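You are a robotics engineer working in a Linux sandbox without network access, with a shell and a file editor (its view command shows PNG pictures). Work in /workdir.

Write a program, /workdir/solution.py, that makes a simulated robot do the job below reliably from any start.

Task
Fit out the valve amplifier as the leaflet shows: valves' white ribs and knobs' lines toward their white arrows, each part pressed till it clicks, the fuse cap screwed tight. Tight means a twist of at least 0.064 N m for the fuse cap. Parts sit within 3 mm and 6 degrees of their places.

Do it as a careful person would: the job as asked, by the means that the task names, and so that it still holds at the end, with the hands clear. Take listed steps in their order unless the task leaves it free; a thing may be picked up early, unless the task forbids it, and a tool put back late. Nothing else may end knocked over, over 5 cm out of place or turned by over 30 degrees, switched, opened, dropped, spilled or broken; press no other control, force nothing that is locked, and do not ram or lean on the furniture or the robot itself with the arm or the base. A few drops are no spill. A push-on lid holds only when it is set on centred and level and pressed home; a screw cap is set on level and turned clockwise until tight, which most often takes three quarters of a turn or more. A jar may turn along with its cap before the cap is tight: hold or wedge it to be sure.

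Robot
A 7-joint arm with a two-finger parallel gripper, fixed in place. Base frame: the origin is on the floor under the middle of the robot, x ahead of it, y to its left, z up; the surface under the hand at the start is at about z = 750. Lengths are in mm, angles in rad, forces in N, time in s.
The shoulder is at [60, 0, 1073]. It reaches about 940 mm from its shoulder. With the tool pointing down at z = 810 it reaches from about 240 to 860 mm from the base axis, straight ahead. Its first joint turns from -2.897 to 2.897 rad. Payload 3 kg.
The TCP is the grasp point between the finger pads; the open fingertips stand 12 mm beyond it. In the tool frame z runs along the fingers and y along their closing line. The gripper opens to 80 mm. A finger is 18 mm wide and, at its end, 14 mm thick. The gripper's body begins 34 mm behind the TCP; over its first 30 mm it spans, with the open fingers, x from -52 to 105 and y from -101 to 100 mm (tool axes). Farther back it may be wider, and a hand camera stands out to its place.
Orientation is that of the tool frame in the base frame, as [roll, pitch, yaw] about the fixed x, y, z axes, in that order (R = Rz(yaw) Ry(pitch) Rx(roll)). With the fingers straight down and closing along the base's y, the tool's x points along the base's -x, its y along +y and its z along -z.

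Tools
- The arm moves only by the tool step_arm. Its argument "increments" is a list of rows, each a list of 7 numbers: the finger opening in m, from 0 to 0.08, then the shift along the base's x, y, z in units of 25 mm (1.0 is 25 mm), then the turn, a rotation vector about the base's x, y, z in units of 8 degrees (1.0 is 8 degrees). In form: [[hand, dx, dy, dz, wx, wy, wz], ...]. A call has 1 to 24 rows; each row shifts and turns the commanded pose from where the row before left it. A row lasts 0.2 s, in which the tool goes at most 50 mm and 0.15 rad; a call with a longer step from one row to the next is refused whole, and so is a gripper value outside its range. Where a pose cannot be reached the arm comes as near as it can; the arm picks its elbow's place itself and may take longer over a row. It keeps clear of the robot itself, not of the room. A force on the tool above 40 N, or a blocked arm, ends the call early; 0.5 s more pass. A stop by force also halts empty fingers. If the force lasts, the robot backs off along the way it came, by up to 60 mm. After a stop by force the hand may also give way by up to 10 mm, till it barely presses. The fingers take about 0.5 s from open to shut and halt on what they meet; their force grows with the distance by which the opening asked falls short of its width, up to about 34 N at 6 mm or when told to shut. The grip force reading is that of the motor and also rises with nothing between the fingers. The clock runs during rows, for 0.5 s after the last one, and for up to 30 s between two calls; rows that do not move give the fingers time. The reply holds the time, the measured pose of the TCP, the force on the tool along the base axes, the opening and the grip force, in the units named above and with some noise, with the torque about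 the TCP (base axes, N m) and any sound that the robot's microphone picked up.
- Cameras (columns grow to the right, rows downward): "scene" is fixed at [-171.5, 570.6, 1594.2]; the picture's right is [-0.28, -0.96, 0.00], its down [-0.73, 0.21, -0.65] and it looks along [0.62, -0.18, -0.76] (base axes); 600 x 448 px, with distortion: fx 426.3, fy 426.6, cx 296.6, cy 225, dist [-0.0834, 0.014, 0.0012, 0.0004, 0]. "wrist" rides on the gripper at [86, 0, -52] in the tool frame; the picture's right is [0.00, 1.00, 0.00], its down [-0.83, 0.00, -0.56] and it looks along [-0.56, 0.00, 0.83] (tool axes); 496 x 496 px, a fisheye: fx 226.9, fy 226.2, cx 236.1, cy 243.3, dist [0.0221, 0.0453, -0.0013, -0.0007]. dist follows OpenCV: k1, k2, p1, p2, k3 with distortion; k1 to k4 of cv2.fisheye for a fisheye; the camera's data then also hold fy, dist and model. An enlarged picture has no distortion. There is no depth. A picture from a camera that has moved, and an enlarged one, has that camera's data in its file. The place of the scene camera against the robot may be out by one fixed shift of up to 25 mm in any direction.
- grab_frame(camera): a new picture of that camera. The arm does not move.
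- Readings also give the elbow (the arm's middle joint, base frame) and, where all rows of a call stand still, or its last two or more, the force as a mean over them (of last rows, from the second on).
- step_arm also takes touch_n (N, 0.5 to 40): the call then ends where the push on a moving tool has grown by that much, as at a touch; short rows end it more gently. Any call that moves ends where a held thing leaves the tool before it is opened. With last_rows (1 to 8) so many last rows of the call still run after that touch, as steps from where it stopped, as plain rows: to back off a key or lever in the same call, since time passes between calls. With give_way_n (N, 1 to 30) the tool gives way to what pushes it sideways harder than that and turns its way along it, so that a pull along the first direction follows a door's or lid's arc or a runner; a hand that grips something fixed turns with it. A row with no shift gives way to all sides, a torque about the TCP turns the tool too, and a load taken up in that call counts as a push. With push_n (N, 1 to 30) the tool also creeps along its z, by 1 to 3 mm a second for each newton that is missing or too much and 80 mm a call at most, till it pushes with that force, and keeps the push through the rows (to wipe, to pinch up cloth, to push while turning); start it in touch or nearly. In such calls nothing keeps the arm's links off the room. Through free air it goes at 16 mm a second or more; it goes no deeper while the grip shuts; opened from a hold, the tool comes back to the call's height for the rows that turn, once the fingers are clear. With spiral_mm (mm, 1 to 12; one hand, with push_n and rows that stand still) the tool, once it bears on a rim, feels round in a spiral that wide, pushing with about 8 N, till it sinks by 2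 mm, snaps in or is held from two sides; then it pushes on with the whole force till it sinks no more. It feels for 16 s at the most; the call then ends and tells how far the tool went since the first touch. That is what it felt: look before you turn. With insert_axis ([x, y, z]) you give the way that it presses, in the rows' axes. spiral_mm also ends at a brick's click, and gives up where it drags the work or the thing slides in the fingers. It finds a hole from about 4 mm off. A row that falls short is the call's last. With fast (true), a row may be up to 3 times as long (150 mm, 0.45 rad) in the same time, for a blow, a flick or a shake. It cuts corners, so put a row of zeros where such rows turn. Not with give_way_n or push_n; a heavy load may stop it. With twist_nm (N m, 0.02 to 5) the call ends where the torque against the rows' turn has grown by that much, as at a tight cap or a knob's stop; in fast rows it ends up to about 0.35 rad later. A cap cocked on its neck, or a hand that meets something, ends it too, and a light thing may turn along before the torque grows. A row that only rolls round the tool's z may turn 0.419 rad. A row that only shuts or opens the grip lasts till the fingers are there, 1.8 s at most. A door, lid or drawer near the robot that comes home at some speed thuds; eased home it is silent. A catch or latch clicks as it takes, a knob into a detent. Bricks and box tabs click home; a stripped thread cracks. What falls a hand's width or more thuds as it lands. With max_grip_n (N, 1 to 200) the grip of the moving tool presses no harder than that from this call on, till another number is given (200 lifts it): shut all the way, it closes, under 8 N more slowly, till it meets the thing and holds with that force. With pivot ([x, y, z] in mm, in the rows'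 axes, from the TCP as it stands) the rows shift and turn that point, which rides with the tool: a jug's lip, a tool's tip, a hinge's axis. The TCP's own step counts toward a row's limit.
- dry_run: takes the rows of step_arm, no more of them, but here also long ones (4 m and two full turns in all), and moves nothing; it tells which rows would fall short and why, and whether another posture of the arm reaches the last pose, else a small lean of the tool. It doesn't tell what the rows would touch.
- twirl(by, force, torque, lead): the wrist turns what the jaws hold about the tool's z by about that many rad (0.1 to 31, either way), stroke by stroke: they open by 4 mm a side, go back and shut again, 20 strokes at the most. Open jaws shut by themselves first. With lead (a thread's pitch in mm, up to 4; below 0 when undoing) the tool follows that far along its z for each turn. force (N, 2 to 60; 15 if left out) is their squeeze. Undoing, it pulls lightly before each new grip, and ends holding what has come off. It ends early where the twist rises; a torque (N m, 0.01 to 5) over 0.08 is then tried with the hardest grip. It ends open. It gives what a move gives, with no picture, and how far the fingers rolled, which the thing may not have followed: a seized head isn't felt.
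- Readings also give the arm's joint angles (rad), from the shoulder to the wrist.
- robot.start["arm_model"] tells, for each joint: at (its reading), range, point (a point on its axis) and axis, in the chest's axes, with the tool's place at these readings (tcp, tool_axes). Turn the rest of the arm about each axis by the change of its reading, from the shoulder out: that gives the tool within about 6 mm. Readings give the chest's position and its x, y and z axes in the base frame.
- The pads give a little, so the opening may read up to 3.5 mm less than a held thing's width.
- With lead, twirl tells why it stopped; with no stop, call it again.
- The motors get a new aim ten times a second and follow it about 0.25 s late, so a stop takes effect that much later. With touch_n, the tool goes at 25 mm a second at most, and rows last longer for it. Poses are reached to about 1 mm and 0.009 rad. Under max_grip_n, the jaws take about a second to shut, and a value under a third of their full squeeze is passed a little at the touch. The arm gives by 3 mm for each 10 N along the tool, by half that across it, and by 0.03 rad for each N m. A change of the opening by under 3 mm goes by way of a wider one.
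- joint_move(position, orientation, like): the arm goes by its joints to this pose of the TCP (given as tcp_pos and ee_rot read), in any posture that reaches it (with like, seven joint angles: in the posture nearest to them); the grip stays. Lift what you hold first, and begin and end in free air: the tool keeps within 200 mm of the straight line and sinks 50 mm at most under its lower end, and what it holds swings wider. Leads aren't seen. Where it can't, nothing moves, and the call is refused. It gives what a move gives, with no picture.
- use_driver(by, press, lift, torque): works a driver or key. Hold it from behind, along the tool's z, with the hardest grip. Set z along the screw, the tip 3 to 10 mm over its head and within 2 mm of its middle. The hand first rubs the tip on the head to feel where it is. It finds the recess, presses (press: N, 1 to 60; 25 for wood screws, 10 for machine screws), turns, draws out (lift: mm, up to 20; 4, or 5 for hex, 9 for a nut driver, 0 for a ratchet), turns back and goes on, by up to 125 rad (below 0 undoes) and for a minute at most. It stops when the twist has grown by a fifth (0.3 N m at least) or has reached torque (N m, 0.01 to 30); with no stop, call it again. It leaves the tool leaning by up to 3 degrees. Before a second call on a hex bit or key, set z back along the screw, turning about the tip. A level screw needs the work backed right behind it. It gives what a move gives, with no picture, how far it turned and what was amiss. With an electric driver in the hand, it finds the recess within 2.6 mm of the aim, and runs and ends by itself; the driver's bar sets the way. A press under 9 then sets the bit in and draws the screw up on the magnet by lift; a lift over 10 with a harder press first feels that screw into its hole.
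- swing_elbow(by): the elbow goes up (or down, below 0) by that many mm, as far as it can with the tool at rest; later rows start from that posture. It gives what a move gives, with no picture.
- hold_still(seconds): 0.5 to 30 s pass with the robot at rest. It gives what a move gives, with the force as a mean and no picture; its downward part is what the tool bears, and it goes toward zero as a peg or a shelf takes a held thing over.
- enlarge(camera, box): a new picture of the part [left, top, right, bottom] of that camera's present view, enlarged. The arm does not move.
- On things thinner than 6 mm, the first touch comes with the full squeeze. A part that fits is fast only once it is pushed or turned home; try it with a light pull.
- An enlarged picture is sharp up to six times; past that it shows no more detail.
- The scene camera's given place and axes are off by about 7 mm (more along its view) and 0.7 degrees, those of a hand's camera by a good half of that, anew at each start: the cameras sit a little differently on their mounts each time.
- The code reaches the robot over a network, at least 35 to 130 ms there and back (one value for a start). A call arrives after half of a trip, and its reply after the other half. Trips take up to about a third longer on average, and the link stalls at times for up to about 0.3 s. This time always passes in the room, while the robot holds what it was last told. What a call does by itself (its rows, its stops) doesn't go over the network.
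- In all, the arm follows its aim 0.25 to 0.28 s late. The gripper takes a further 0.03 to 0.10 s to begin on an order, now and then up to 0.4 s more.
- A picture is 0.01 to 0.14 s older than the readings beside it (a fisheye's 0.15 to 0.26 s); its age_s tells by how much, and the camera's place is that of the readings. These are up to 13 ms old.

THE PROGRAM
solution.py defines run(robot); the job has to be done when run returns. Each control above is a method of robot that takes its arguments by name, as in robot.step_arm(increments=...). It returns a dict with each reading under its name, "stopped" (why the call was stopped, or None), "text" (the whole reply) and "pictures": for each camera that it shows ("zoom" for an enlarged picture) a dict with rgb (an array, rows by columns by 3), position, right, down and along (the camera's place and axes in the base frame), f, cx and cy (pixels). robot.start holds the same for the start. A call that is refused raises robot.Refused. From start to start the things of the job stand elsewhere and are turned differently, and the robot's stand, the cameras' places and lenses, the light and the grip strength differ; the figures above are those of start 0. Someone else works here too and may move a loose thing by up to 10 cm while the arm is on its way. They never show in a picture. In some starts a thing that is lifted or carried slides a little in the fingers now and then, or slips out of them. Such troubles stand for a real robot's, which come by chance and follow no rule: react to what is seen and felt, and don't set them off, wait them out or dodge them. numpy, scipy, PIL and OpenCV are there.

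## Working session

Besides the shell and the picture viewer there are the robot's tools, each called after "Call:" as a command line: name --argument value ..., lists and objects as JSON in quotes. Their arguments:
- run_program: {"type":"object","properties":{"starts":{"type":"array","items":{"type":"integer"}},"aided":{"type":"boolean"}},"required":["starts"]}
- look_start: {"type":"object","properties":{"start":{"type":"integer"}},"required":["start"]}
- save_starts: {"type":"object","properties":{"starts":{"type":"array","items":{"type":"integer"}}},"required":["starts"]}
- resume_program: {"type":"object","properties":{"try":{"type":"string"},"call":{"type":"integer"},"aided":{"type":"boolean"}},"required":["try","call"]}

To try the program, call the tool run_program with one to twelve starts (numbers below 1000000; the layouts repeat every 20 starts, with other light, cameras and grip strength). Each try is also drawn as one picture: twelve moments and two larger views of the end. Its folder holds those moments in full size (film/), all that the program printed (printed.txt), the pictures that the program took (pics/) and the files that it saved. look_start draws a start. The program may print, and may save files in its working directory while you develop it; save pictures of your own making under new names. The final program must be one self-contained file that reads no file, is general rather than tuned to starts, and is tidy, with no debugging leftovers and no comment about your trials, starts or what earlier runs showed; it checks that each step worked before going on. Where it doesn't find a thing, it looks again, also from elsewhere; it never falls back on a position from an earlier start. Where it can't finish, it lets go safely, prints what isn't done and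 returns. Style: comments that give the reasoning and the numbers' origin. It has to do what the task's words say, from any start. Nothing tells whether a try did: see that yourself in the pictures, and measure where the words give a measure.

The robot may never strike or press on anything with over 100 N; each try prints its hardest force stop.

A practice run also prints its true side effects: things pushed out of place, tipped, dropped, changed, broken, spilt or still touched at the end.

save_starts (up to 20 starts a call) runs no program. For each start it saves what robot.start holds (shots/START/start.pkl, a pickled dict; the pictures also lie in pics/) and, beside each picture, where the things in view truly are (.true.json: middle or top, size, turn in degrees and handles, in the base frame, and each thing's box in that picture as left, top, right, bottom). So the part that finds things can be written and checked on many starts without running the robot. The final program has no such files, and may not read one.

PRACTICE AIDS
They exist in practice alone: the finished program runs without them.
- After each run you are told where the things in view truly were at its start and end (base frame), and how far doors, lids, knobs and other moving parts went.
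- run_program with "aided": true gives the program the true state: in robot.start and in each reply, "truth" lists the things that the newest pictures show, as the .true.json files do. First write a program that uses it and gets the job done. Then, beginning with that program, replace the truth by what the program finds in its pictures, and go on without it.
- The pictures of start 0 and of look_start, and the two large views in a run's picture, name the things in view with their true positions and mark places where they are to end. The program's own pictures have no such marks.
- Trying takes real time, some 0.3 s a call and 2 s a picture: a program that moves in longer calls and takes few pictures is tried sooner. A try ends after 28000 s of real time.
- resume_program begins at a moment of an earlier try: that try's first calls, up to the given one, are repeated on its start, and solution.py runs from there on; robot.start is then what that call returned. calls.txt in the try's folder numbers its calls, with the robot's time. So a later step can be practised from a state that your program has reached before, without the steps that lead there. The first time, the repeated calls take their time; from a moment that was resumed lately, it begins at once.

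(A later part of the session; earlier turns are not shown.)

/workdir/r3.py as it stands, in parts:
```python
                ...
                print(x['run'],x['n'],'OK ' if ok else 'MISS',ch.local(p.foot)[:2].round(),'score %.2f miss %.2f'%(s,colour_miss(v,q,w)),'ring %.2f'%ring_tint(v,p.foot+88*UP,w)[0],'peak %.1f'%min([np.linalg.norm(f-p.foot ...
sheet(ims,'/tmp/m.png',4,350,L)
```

Call:
run_program --starts '[212,213,214,215,216,217,218,219,240,242,249,260]'

```text
start 212: the program ran to its end; ended at 596 s after 423 calls; force stops 0; side effects: none; picture: runs/031_start212/film.png
truly, at the start (base frame, mm): amplifier chassis middle [551.0, 364.0, 805.0], turned -40.0 degrees; fuse middle [334.0, 440.0, 772.0], turned -45.0 degrees; rectifier valve middle [780.0, 178.0, 807.0], turned -15.0 degrees; output valve middle [730.0, 219.0, 801.0], turned -60.0 degrees; output valve middle [829.0, 137.0, 801.0], turned -5.0 degrees; preamp valve middle [738.0, 129.0, 790.0], turned -70.0 degrees; preamp valve middle [698.0, 79.0, 790.0], turned -25.0 degrees; valve shield middle [690.0, 170.0, 809.0], turned -40.0 degrees; capacitor middle [649.0, 121.0, 798.0], turned -40.0 degrees; valve shield middle [788.0, 88.0, 809.0], turned -40.0 degrees; capacitor middle [747.0, 39.0, 798.0], turned -40.0 degrees; pointer knob middle [280.0, 564.0, 766.0], turned -15.0 degrees; pointer knob middle [311.0, 533.0, 766.0], turned -70.0 degrees; pointer knob middle [342.0, 502.0, 766.0], turned -35.0 degrees; pointer knob middle [373.0, 471.0, 766.0], turned -90.0 degrees; lamp jewel middle [252.0, 521.0, 766.0], turned -45.0 degrees
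truly, at the end (base frame, mm): amplifier chassis middle [551.0, 363.0, 805.0], turned -40.0 degrees; rectifier valve middle [450.0, 443.0, 857.0], turned -41.0 degrees; output valve middle [548.0, 360.0, 851.0], turned -43.0 degrees; output valve middle [499.0, 401.0, 851.0], turned -39.0 degrees; preamp valve middle [646.0, 277.0, 841.0], turned -40.0 degrees; preamp valve middle [597.0, 319.0, 841.0], turned -41.0 degrees; valve shield middle [597.0, 319.0, 843.0], turned -40.0 degrees; capacitor middle [612.0, 383.0, 833.0], turned -40.0 degrees; valve shield middle [646.0, 278.0, 843.0], turned -10.0 degrees; capacitor middle [560.0, 426.0, 832.0], turned -80.0 degrees; pointer knob middle [486.0, 339.0, 817.0], turned -40.0 degrees; pointer knob middle [527.0, 304.0, 817.0], turned -43.0 degrees; pointer knob middle [568.0, 269.0, 817.0], turned -43.0 degrees; pointer knob middle [610.0, 234.0, 817.0], turned -40.0 degrees; lamp jewel middle [444.0, 373.0, 818.0], turned -63.0 degrees; fuse cap middle [408.0, 404.0, 830.0], turned -32.0 degrees
All parts are fitted, and the fuse cap is tight.

start 213: the program ran to its end; ended at 625 s after 426 calls; force stops 0; side effects: none; picture: runs/031_start213/film.png
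truly, at the start (base frame, mm): amplifier chassis middle [560.0, 379.0, 805.0], turned -46.0 degrees; rectifier valve middle [802.0, 210.0, 807.0], turned -10.0 degrees; output valve middle [749.0, 246.0, 801.0], turned -55.0 degrees; output valve middle [854.0, 173.0, 801.0], turned 0.0 degrees; preamp valve middle [765.0, 157.0, 790.0], turned -65.0 degrees; preamp valve middle [729.0, 104.0, 790.0], turned -20.0 degrees; valve shield middle [713.0, 194.0, 809.0], turned -35.0 degrees; capacitor middle [676.0, 141.0, 798.0], turned -35.0 degrees; valve shield middle [818.0, 121.0, 809.0], turned -35.0 degrees; capacitor middle [781.0, 68.0, 798.0], turned -35.0 degrees; pointer knob middle [261.0, 556.0, 766.0], turned -19.0 degrees; pointer knob middle [290.0, 523.0, 766.0], turned -74.0 degrees; pointer knob middle [319.0, 490.0, 766.0], turned -39.0 degrees; pointer knob middle [347.0, 456.0, 766.0], turned -94.0 degrees; lamp jewel middle [231.0, 516.0, 766.0], turned -49.0 degrees; fuse cap middle [268.0, 472.0, 767.0], turned -49.0 degrees
truly, at the end (base frame, mm): amplifier chassis middle [559.0, 379.0, 805.0], turned -46.0 degrees; rectifier valve middle [467.0, 468.0, 857.0], turned -47.0 degrees; output valve middle [511.0, 422.0, 851.0], turned -46.0 degrees; output valve middle [556.0, 376.0, 851.0], turned -47.0 degrees; preamp valve middle [601.0, 330.0, 841.0], turned -46.0 degrees; valve shield middle [646.0, 285.0, 843.0], turned -23.0 degrees; capacitor middle [574.0, 441.0, 833.0], turned -74.0 degrees; valve shield middle [601.0, 331.0, 843.0], turned -35.0 degrees; capacitor middle [622.0, 393.0, 832.0], turned -35.0 degrees; pointer knob middle [492.0, 361.0, 817.0], turned -46.0 degrees; pointer knob middle [530.0, 322.0, 817.0],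 turned -46.0 degrees; pointer knob middle [568.0, 284.0, 817.0], turned -46.0 degrees; pointer knob middle [605.0, 245.0, 817.0], turned -46.0 degrees; lamp jewel middle [454.0, 399.0, 818.0], turned -47.0 degrees; fuse cap middle [421.0, 434.0, 830.0], turned -34.0 degrees; headphone lead middle [635.0, 658.0, 760.0]
pointer knob, attempt 1: the pointer knob is no longer where it was
All parts are fitted, and the fuse cap is tight.

start 214: the program ran to its end; ended at 583 s after 412 calls; force stops 0; side effects: none; picture: runs/031_start214/film.png
truly, at the start (base frame, mm): amplifier chassis middle [569.0, 353.0, 805.0], turned -46.0 degrees; fuse middle [315.0, 438.0, 772.0], turned -39.0 degrees; rectifier valve middle [813.0, 196.0, 807.0], turned -14.0 degrees; output valve middle [762.0, 235.0, 801.0], turned -59.0 degrees; output valve middle [863.0, 155.0, 801.0], turned -4.0 degrees; preamp valve middle [772.0, 145.0, 790.0], turned -69.0 degrees; preamp valve middle [732.0, 95.0, 790.0], turned -24.0 degrees; valve shield middle [723.0, 185.0, 809.0], turned -39.0 degrees; capacitor middle [683.0, 135.0, 798.0], turned -39.0 degrees; valve shield middle [823.0, 106.0, 809.0], turned -39.0 degrees; capacitor middle [783.0, 56.0, 798.0], turned -39.0 degrees; pointer knob middle [248.0, 556.0, 766.0], turned -9.0 degrees; pointer knob middle [282.0, 529.0, 766.0], turned -64.0 degrees; pointer knob middle [317.0, 501.0, 766.0], turned -29.0 degrees; pointer knob middle [351.0, 474.0, 766.0], turned -84.0 degrees; lamp jewel middle [225.0, 510.0, 766.0], turned -39.0 degrees
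truly, at the end (base frame, mm): amplifier chassis middle [569.0, 353.0, 805.0], turned -46.0 degrees; rectifier valve middle [476.0, 441.0, 857.0], turned -47.0 degrees; output valve middle [520.0, 395.0, 851.0], turned -47.0 degrees; output valve middle [565.0, 350.0, 851.0], turned -45.0 degrees; preamp valve middle [655.0, 258.0, 841.0], turned -45.0 degrees; preamp valve middle [610.0, 304.0, 841.0], turned -46.0 degrees; valve shield middle [655.0, 259.0, 843.0], turned -103.0 degrees; capacitor middle [583.0, 415.0, 833.0], turned -78.0 degrees; valve shield middle [611.0, 304.0, 843.0], turned -39.0 degrees; capacitor middle [631.0, 366.0, 833.0], turned -38.0 degrees; pointer knob middle [539.0, 296.0, 817.0], turned -45.0 degrees; pointer knob middle [577.0, 257.0, 817.0], turned -46.0 degrees; pointer knob middle [615.0, 219.0, 817.0], turned -46.0 degrees; pointer knob middle [501.0, 334.0, 817.0], turned -46.0 degrees; lamp jewel middle [463.0, 373.0, 818.0], turned -60.0 degrees; fuse cap middle [430.0, 407.0, 830.0], turned -20.0 degrees
All parts are fitted, and the fuse cap is tight.

start 215: the program ran to its end; ended at 585 s after 419 calls; force stops 0; side effects: none; picture: runs/031_start215/film.png
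truly, at the start (base frame, mm): amplifier chassis middle [567.0, 359.0, 805.0], turned -39.0 degrees; rectifier valve middle [844.0, 154.0, 807.0], turned -34.0 degrees; output valve middle [811.0, 208.0, 801.0], turned -79.0 degrees; output valve middle [877.0, 98.0, 801.0], turned -24.0 degrees; preamp valve middle [789.0, 121.0, 790.0], turned -89.0 degrees; preamp valve middle [734.0, 87.0, 790.0], turned -44.0 degrees; valve shield middle [756.0, 175.0, 809.0], turned -59.0 degrees; capacitor middle [702.0, 142.0, 798.0], turned -59.0 degrees; valve shield middle [822.0, 66.0, 809.0], turned -59.0 degrees; capacitor middle [768.0, 33.0, 798.0], turned -59.0 degrees; pointer knob middle [278.0, 549.0, 766.0], turned -18.0 degrees; pointer knob middle [307.0, 516.0, 766.0], turned -73.0 degrees; pointer knob middle [336.0, 483.0, 766.0], turned -38.0 degrees; pointer knob middle [365.0, 450.0, 766.0], turned -93.0 degrees; lamp jewel middle [248.0, 508.0, 766.0], turned -48.0 degrees; fuse cap middle [285.0, 465.0, 767.0], turned -48.0 degrees
truly, at the end (base frame, mm): amplifier chassis middle [566.0, 359.0, 805.0], turned -39.0 degrees; rectifier valve middle [464.0, 436.0, 857.0], turned -39.0 degrees; output valve middle [514.0, 395.0, 851.0], turned -38.0 degrees; output valve middle [563.0, 355.0, 851.0], turned -38.0 degrees; preamp valve middle [663.0, 275.0, 841.0], turned -38.0 degrees; preamp valve middle [613.0, 315.0, 841.0], turned -39.0 degrees; valve shield middle [663.0, 275.0, 843.0], turned -89.0 degrees; capacitor middle [627.0, 379.0, 833.0], turned -59.0 degrees; valve shield middle [614.0, 315.0, 843.0], turned -59.0 degrees; capacitor middle [574.0, 422.0, 832.0], turned -99.0 degrees; pointer knob middle [502.0, 333.0, 817.0], turned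 -39.0 degrees; pointer knob middle [544.0, 299.0, 817.0], turned -39.0 degrees; pointer knob middle [627.0, 231.0, 817.0], turned -38.0 degrees; pointer knob middle [586.0, 265.0, 817.0], turned -39.0 degrees; lamp jewel middle [460.0, 367.0, 818.0], turned -68.0 degrees; fuse cap middle [422.0, 397.0, 830.0], turned -84.0 degrees
fuse cap, attempt 1: the fuse cap is no longer where it was
All parts are fitted, and the fuse cap is tight.

start 216: the program ran to its end; ended at 605 s after 423 calls; force stops 0; side effects: none; picture: runs/031_start216/film.png
truly, at the start (base frame, mm): amplifier chassis middle [568.0, 382.0, 805.0], turned -41.0 degrees; fuse middle [335.0, 446.0, 772.0], turned -40.0 degrees; rectifier valve middle [777.0, 183.0, 807.0], turned -12.0 degrees; output valve middle [725.0, 221.0, 801.0], turned -57.0 degrees; output valve middle [828.0, 144.0, 801.0], turned -2.0 degrees; preamp valve middle [738.0, 131.0, 790.0], turned -67.0 degrees; preamp valve middle [700.0, 80.0, 790.0], turned -22.0 degrees; valve shield middle [687.0, 170.0, 809.0], turned -37.0 degrees; capacitor middle [649.0, 118.0, 798.0], turned -37.0 degrees; valve shield middle [790.0, 94.0, 809.0], turned -37.0 degrees; capacitor middle [752.0, 42.0, 798.0], turned -37.0 degrees; pointer knob middle [270.0, 565.0, 766.0], turned -10.0 degrees; pointer knob middle [304.0, 537.0, 766.0], turned -65.0 degrees; pointer knob middle [338.0, 509.0, 766.0], turned -30.0 degrees; pointer knob middle [371.0, 480.0, 766.0], turned -85.0 degrees; lamp jewel middle [247.0, 520.0, 766.0], turned -40.0 degrees
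truly, at the end (base frame, mm): amplifier chassis middle [568.0, 382.0, 805.0], turned -41.0 degrees; rectifier valve middle [469.0, 463.0, 857.0], turned -42.0 degrees; output valve middle [565.0, 379.0, 851.0], turned -42.0 degrees; output valve middle [517.0, 421.0, 851.0], turned -40.0 degrees; preamp valve middle [661.0, 294.0, 841.0], turned -43.0 degrees; preamp valve middle [613.0, 337.0, 841.0], turned -39.0 degrees; valve shield middle [614.0, 337.0, 843.0], turned -37.0 degrees; capacitor middle [629.0, 401.0, 833.0], turned -73.0 degrees; valve shield middle [662.0, 295.0, 843.0], turned -7.0 degrees; capacitor middle [578.0, 445.0, 833.0], turned -47.0 degrees; pointer knob middle [543.0, 323.0, 817.0], turned -41.0 degrees; pointer knob middle [502.0, 359.0, 817.0], turned -42.0 degrees; pointer knob middle [624.0, 252.0, 817.0], turned -41.0 degrees; pointer knob middle [584.0, 288.0, 817.0], turned -41.0 degrees; lamp jewel middle [462.0, 394.0, 818.0], turned -60.0 degrees; fuse cap middle [426.0, 426.0, 830.0], turned -25.0 degrees
lamp jewel, attempt 1: the lamp jewel is no longer where it was
All parts are fitted, and the fuse cap is tight.

start 217: the program ran to its end; ended at 588 s after 420 calls; force stops 0; side effects: none; picture: runs/031_start217/film.png
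truly, at the start (base frame, mm): amplifier chassis middle [606.0, 395.0, 805.0], turned -48.0 degrees; fuse middle [312.0, 433.0, 772.0], turned -49.0 degrees; rectifier valve middle [817.0, 172.0, 807.0], turned -17.0 degrees; output valve middle [769.0, 214.0, 801.0], turned -62.0 degrees; output valve middle [865.0, 129.0, 801.0], turned -7.0 degrees; preamp valve middle [774.0, 124.0, 790.0], turned -72.0 degrees; preamp valve middle [732.0, 76.0, 790.0], turned -27.0 degrees; valve shield middle [727.0, 167.0, 809.0], turned -42.0 degrees; capacitor middle [684.0, 119.0, 798.0], turned -42.0 degrees; valve shield middle [822.0, 82.0, 809.0], turned -42.0 degrees; capacitor middle [780.0, 34.0, 798.0], turned -42.0 degrees; pointer knob middle [266.0, 560.0, 766.0], turned -19.0 degrees; pointer knob middle [295.0, 527.0, 766.0], turned -74.0 degrees; pointer knob middle [324.0, 494.0, 766.0], turned -39.0 degrees; pointer knob middle [353.0, 461.0, 766.0], turned -94.0 degrees; lamp jewel middle [235.0, 519.0, 766.0], turned -49.0 degrees
truly, at the end (base frame, mm): amplifier chassis middle [606.0, 395.0, 805.0], turned -48.0 degrees; rectifier valve middle [517.0, 488.0, 857.0], turned -49.0 degrees; output valve middle [559.0, 440.0, 851.0], turned -47.0 degrees; output valve middle [602.0, 392.0, 851.0], turned -50.0 degrees; preamp valve middle [645.0, 345.0, 841.0], turned -49.0 degrees; valve shield middle [645.0, 345.0, 843.0], turned -43.0 degrees; capacitor middle [669.0, 406.0, 833.0], turned -41.0 degrees; valve shield middle [688.0, 297.0, 843.0], turned -12.0 degrees; capacitor middle [623.0, 457.0, 833.0], turned -1.0 degrees; pointer knob middle [537.0, 380.0, 817.0], turned -48.0 degrees; pointer knob middle [646.0, 259.0, 817.0], turned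 -49.0 degrees; pointer knob middle [609.0, 300.0, 817.0], turned -49.0 degrees; pointer knob middle [573.0, 340.0, 817.0], turned -48.0 degrees; lamp jewel middle [501.0, 420.0, 818.0], turned -28.0 degrees; fuse cap middle [469.0, 456.0, 830.0], turned -32.0 degrees; headphone lead middle [635.0, 658.0, 760.0]
All parts are fitted, and the fuse cap is tight.

start 218: the program ran to its end; ended at 606 s after 425 calls; force stops 0; side effects: none; picture: runs/031_start218/film.png
truly, at the start (base frame, mm): amplifier chassis middle [598.0, 396.0, 805.0], turned -49.0 degrees; fuse middle [313.0, 433.0, 772.0], turned -46.0 degrees; rectifier valve middle [795.0, 145.0, 807.0], turned -31.0 degrees; output valve middle [758.0, 198.0, 801.0], turned -76.0 degrees; output valve middle [830.0, 91.0, 801.0], turned -21.0 degrees; preamp valve middle [741.0, 109.0, 790.0], turned -86.0 degrees; preamp valve middle [688.0, 73.0, 790.0], turned -41.0 degrees; valve shield middle [706.0, 162.0, 809.0], turned -56.0 degrees; capacitor middle [653.0, 127.0, 798.0], turned -56.0 degrees; valve shield middle [777.0, 56.0, 809.0], turned -56.0 degrees; capacitor middle [724.0, 20.0, 798.0], turned -56.0 degrees; pointer knob middle [261.0, 558.0, 766.0], turned -16.0 degrees; pointer knob middle [292.0, 527.0, 766.0], turned -71.0 degrees; pointer knob middle [322.0, 495.0, 766.0], turned -36.0 degrees; pointer knob middle [353.0, 463.0, 766.0], turned -91.0 degrees; lamp jewel middle [233.0, 515.0, 766.0], turned -46.0 degrees
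truly, at the end (base frame, mm): amplifier chassis middle [598.0, 396.0, 805.0], turned -49.0 degrees; rectifier valve middle [510.0, 490.0, 857.0], turned -49.0 degrees; output valve middle [552.0, 441.0, 851.0], turned -49.0 degrees; output valve middle [594.0, 393.0, 851.0], turned -49.0 degrees; preamp valve middle [679.0, 297.0, 841.0], turned -48.0 degrees; preamp valve middle [636.0, 345.0, 841.0], turned -48.0 degrees; valve shield middle [679.0, 297.0, 843.0], turned -85.0 degrees; capacitor middle [616.0, 457.0, 832.0], turned -120.0 degrees; valve shield middle [637.0, 345.0, 843.0], turned -55.0 degrees; capacitor middle [661.0, 406.0, 833.0], turned -84.0 degrees; pointer knob middle [565.0, 341.0, 817.0], turned -49.0 degrees; pointer knob middle [601.0, 300.0, 817.0], turned -49.0 degrees; pointer knob middle [636.0, 260.0, 817.0], turned -49.0 degrees; pointer knob middle [529.0, 381.0, 817.0], turned -47.0 degrees; lamp jewel middle [494.0, 422.0, 818.0], turned -67.0 degrees; fuse cap middle [462.0, 458.0, 830.0], turned -30.0 degrees
All parts are fitted, and the fuse cap is tight.

start 219: the program ran to its end; ended at 602 s after 436 calls; force stops 0; side effects: none; picture: runs/031_start219/film.png
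truly, at the start (base frame, mm): amplifier chassis middle [558.0, 365.0, 805.0], turned -46.0 degrees; fuse middle [313.0, 460.0, 772.0], turned -39.0 degrees; rectifier valve middle [813.0, 197.0, 807.0], turned -11.0 degrees; output valve middle [760.0, 234.0, 801.0], turned -56.0 degrees; output valve middle [865.0, 159.0, 801.0], turned -1.0 degrees; preamp valve middle [775.0, 145.0, 790.0], turned -66.0 degrees; preamp valve middle [738.0, 93.0, 790.0], turned -21.0 degrees; valve shield middle [723.0, 183.0, 809.0], turned -36.0 degrees; capacitor middle [686.0, 131.0, 798.0], turned -36.0 degrees; valve shield middle [827.0, 108.0, 809.0], turned -36.0 degrees; capacitor middle [790.0, 56.0, 798.0], turned -36.0 degrees; pointer knob middle [247.0, 579.0, 766.0], turned -9.0 degrees; pointer knob middle [281.0, 551.0, 766.0], turned -64.0 degrees; pointer knob middle [315.0, 523.0, 766.0], turned -29.0 degrees; pointer knob middle [349.0, 495.0, 766.0], turned -84.0 degrees; lamp jewel middle [224.0, 533.0, 766.0], turned -39.0 degrees
truly, at the end (base frame, mm): amplifier chassis middle [558.0, 365.0, 805.0], turned -46.0 degrees; rectifier valve middle [467.0, 454.0, 857.0], turned -48.0 degrees; output valve middle [511.0, 408.0, 851.0], turned -47.0 degrees; output valve middle [555.0, 361.0, 851.0], turned -45.0 degrees; preamp valve middle [644.0, 269.0, 841.0], turned -45.0 degrees; preamp valve middle [599.0, 315.0, 841.0], turned -47.0 degrees; valve shield middle [644.0, 270.0, 843.0], turned -42.0 degrees; capacitor middle [574.0, 427.0, 833.0], turned -75.0 degrees; valve shield middle [600.0, 316.0, 843.0], turned -36.0 degrees; capacitor middle [621.0, 378.0, 833.0], turned -35.0 degrees; pointer knob middle [528.0, 308.0, 817.0], turned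 -46.0 degrees; pointer knob middle [491.0, 347.0, 817.0], turned -47.0 degrees; pointer knob middle [603.0, 230.0, 817.0], turned -46.0 degrees; pointer knob middle [566.0, 269.0, 817.0], turned -46.0 degrees; lamp jewel middle [453.0, 386.0, 818.0], turned -79.0 degrees; fuse cap middle [420.0, 420.0, 830.0], turned -23.0 degrees
capacitor, attempt 1: the capacitor has left the fingers
All parts are fitted, and the fuse cap is tight.

start 240: the program ran to its end; ended at 639 s after 455 calls; force stops 0; side effects: none; picture: runs/031_start240/film.png
truly, at the start (base frame, mm): amplifier chassis middle [601.0, 415.0, 805.0], turned -45.0 degrees; fuse middle [313.0, 465.0, 772.0], turned -44.0 degrees; rectifier valve middle [793.0, 176.0, 807.0], turned -6.0 degrees; output valve middle [738.0, 209.0, 801.0], turned -51.0 degrees; output valve middle [847.0, 142.0, 801.0], turned 4.0 degrees; preamp valve middle [759.0, 121.0, 790.0], turned -61.0 degrees; preamp valve middle [726.0, 66.0, 790.0], turned -16.0 degrees; valve shield middle [705.0, 155.0, 809.0], turned -31.0 degrees; capacitor middle [671.0, 100.0, 798.0], turned -31.0 degrees; valve shield middle [814.0, 88.0, 809.0], turned -31.0 degrees; capacitor middle [781.0, 33.0, 798.0], turned -31.0 degrees; pointer knob middle [256.0, 588.0, 766.0], turned -14.0 degrees; pointer knob middle [288.0, 558.0, 766.0], turned -69.0 degrees; pointer knob middle [320.0, 527.0, 766.0], turned -34.0 degrees; pointer knob middle [352.0, 497.0, 766.0], turned -89.0 degrees; lamp jewel middle [230.0, 544.0, 766.0], turned -44.0 degrees
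truly, at the end (base frame, mm): amplifier chassis middle [601.0, 415.0, 805.0], turned -45.0 degrees; rectifier valve middle [507.0, 503.0, 857.0], turned -45.0 degrees; output valve middle [552.0, 457.0, 851.0], turned -47.0 degrees; output valve middle [597.0, 412.0, 851.0], turned -46.0 degrees; preamp valve middle [688.0, 321.0, 841.0], turned -44.0 degrees; preamp valve middle [643.0, 367.0, 841.0], turned -44.0 degrees; valve shield middle [643.0, 367.0, 843.0], turned -31.0 degrees; capacitor middle [663.0, 429.0, 833.0], turned -32.0 degrees; valve shield middle [688.0, 322.0, 843.0], turned 8.0 degrees; capacitor middle [615.0, 477.0, 832.0], turned -72.0 degrees; pointer knob middle [533.0, 396.0, 817.0], turned -45.0 degrees; pointer knob middle [572.0, 358.0, 817.0], turned -48.0 degrees; pointer knob middle [610.0, 320.0, 817.0], turned -45.0 degrees; pointer knob middle [648.0, 281.0, 817.0], turned -45.0 degrees; lamp jewel middle [495.0, 434.0, 818.0], turned -14.0 degrees; fuse cap middle [461.0, 468.0, 830.0], turned -27.0 degrees
pointer knob, attempt 1: the pointer knob points 5 degrees off its arrow
All parts are fitted, and the fuse cap is tight.

start 242: the program ran to its end; ended at 616 s after 426 calls; force stops 0; side effects: none; picture: runs/031_start242/film.png
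truly, at the start (base frame, mm): amplifier chassis middle [562.0, 360.0, 805.0], turned -56.0 degrees; fuse middle [302.0, 444.0, 772.0], turned -53.0 degrees; rectifier valve middle [851.0, 136.0, 807.0], turned -47.0 degrees; output valve middle [830.0, 197.0, 801.0], turned -92.0 degrees; output valve middle [870.0, 75.0, 801.0], turned -37.0 degrees; preamp valve middle [789.0, 117.0, 790.0], turned -102.0 degrees; preamp valve middle [728.0, 97.0, 790.0], turned -57.0 degrees; valve shield middle [770.0, 178.0, 809.0], turned -72.0 degrees; capacitor middle [709.0, 158.0, 798.0], turned -72.0 degrees; valve shield middle [809.0, 56.0, 809.0], turned -72.0 degrees; capacitor middle [748.0, 36.0, 798.0], turned -72.0 degrees; pointer knob middle [267.0, 575.0, 766.0], turned -23.0 degrees; pointer knob middle [293.0, 540.0, 766.0], turned -78.0 degrees; pointer knob middle [319.0, 505.0, 766.0], turned -43.0 degrees; pointer knob middle [346.0, 469.0, 766.0], turned -98.0 degrees; lamp jewel middle [233.0, 537.0, 766.0], turned -53.0 degrees
truly, at the end (base frame, mm): amplifier chassis middle [561.0, 360.0, 805.0], turned -56.0 degrees; rectifier valve middle [486.0, 463.0, 857.0], turned -55.0 degrees; output valve middle [521.0, 410.0, 851.0], turned -57.0 degrees; output valve middle [558.0, 357.0, 851.0], turned -56.0 degrees; preamp valve middle [630.0, 251.0, 841.0], turned -57.0 degrees; preamp valve middle [594.0, 304.0, 841.0], turned -56.0 degrees; valve shield middle [630.0, 252.0, 843.0], turned -102.0 degrees; capacitor middle [626.0, 363.0, 833.0], turned -78.0 degrees; valve shield middle [594.0, 305.0, 843.0], turned -72.0 degrees; capacitor middle [587.0, 418.0, 833.0], turned -118.0 degrees; pointer knob middle [553.0, 264.0, 817.0], turned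 -56.0 degrees; pointer knob middle [583.0, 220.0, 817.0], turned -56.0 degrees; pointer knob middle [492.0, 353.0, 817.0], turned -55.0 degrees; pointer knob middle [522.0, 309.0, 817.0], turned -55.0 degrees; lamp jewel middle [461.0, 398.0, 818.0], turned -34.0 degrees; fuse cap middle [434.0, 438.0, 830.0], turned -39.0 degrees
All parts are fitted, and the fuse cap is tight.

start 249: the program ran to its end; ended at 603 s after 417 calls; force stops 0; side effects: none; picture: runs/031_start249/film.png
truly, at the start (base frame, mm): amplifier chassis middle [555.0, 362.0, 805.0], turned -51.0 degrees; fuse middle [310.0, 456.0, 772.0], turned -40.0 degrees; rectifier valve middle [804.0, 158.0, 807.0], turned -20.0 degrees; output valve middle [758.0, 203.0, 801.0], turned -65.0 degrees; output valve middle [849.0, 112.0, 801.0], turned -10.0 degrees; preamp valve middle [758.0, 113.0, 790.0], turned -75.0 degrees; preamp valve middle [714.0, 67.0, 790.0], turned -30.0 degrees; valve shield middle [714.0, 158.0, 809.0], turned -45.0 degrees; capacitor middle [669.0, 113.0, 798.0], turned -45.0 degrees; valve shield middle [804.0, 68.0, 809.0], turned -45.0 degrees; capacitor middle [759.0, 22.0, 798.0], turned -45.0 degrees; pointer knob middle [247.0, 576.0, 766.0], turned -10.0 degrees; pointer knob middle [280.0, 547.0, 766.0], turned -65.0 degrees; pointer knob middle [314.0, 519.0, 766.0], turned -30.0 degrees; pointer knob middle [347.0, 490.0, 766.0], turned -85.0 degrees; lamp jewel middle [222.0, 530.0, 766.0], turned -40.0 degrees
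truly, at the end (base frame, mm): amplifier chassis middle [554.0, 361.0, 805.0], turned -51.0 degrees; rectifier valve middle [470.0, 458.0, 857.0], turned -52.0 degrees; output valve middle [510.0, 408.0, 851.0], turned -52.0 degrees; output valve middle [550.0, 358.0, 851.0], turned -51.0 degrees; preamp valve middle [631.0, 259.0, 841.0], turned -51.0 degrees; preamp valve middle [591.0, 309.0, 841.0], turned -50.0 degrees; valve shield middle [591.0, 309.0, 843.0], turned -46.0 degrees; capacitor middle [575.0, 422.0, 833.0], turned -84.0 degrees; valve shield middle [632.0, 259.0, 843.0], turned -6.0 degrees; capacitor middle [617.0, 369.0, 833.0], turned -45.0 degrees; pointer knob middle [519.0, 307.0, 817.0], turned -51.0 degrees; pointer knob middle [485.0, 349.0, 817.0], turned -52.0 degrees; pointer knob middle [587.0, 223.0, 817.0], turned -51.0 degrees; pointer knob middle [553.0, 265.0, 817.0], turned -51.0 degrees; lamp jewel middle [451.0, 391.0, 818.0], turned -71.0 degrees; fuse cap middle [421.0, 428.0, 830.0], turned -29.0 degrees
All parts are fitted, and the fuse cap is tight.

start 260: the program ran to its end; ended at 599 s after 420 calls; force stops 0; side effects: none; picture: runs/031_start260/film.png
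truly, at the start (base frame, mm): amplifier chassis middle [601.0, 415.0, 805.0], turned -45.0 degrees; fuse middle [313.0, 465.0, 772.0], turned -43.0 degrees; rectifier valve middle [793.0, 176.0, 807.0], turned -6.0 degrees; output valve middle [738.0, 209.0, 801.0], turned -51.0 degrees; output valve middle [847.0, 142.0, 801.0], turned 4.0 degrees; preamp valve middle [759.0, 121.0, 790.0], turned -61.0 degrees; preamp valve middle [726.0, 67.0, 790.0], turned -16.0 degrees; valve shield middle [705.0, 155.0, 809.0], turned -31.0 degrees; capacitor middle [671.0, 101.0, 798.0], turned -31.0 degrees; valve shield middle [814.0, 88.0, 809.0], turned -31.0 degrees; capacitor middle [781.0, 34.0, 798.0], turned -31.0 degrees; pointer knob middle [256.0, 588.0, 766.0], turned -13.0 degrees; pointer knob middle [288.0, 558.0, 766.0], turned -68.0 degrees; pointer knob middle [320.0, 527.0, 766.0], turned -33.0 degrees; pointer knob middle [352.0, 497.0, 766.0], turned -88.0 degrees; lamp jewel middle [230.0, 544.0, 766.0], turned -43.0 degrees
truly, at the end (base frame, mm): amplifier chassis middle [601.0, 415.0, 805.0], turned -45.0 degrees; rectifier valve middle [507.0, 503.0, 857.0], turned -46.0 degrees; output valve middle [552.0, 457.0, 851.0], turned -47.0 degrees; output valve middle [597.0, 412.0, 851.0], turned -45.0 degrees; preamp valve middle [688.0, 321.0, 841.0], turned -44.0 degrees; preamp valve middle [642.0, 367.0, 841.0], turned -45.0 degrees; valve shield middle [688.0, 322.0, 843.0], turned -62.0 degrees; capacitor middle [615.0, 478.0, 833.0], turned -72.0 degrees; valve shield middle [643.0, 367.0, 843.0], turned -31.0 degrees; capacitor middle [663.0, 429.0, 832.0], turned -32.0 degrees; pointer knob middle [533.0, 396.0, 817.0], turned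 -45.0 degrees; pointer knob middle [571.0, 358.0, 817.0], turned -47.0 degrees; pointer knob middle [610.0, 320.0, 817.0], turned -44.0 degrees; pointer knob middle [648.0, 282.0, 817.0], turned -44.0 degrees; lamp jewel middle [495.0, 435.0, 818.0], turned -14.0 degrees; fuse cap middle [461.0, 468.0, 830.0], turned -35.0 degrees
All parts are fitted, and the fuse cap is tight.
```

```bash
cd /workdir && cp solution.py final_v2.py && cmp solution.py runs/031_start212/solution.py && python3 - <<'EOF'
import cv2, glob, numpy as np
T=[]
for d in sorted(glob.glob('runs/031_*')):
    im=cv2.imread(d+'/film.png'); c=im[600:,640:]
    f=sorted(glob.glob(d+'/film/*'))[-1]; e=cv2.imread(f)
    T.append((d[-3:],e))
print(T[0][1].shape)
ims=[]
for n,e in T:
    e=cv2.resize(e,(450,336),interpolation=cv2.INTER_AREA); cv2.putText(e,n,(4,16),0,0.6,(0,255,0),2); ims.append(e)
cv2.imwrite('/tmp/m.png',np.vstack([np.hstack(ims[k:k+3]) for k in range(0,12,3)]))
EOF
```

```text
(400, 640, 3)
```

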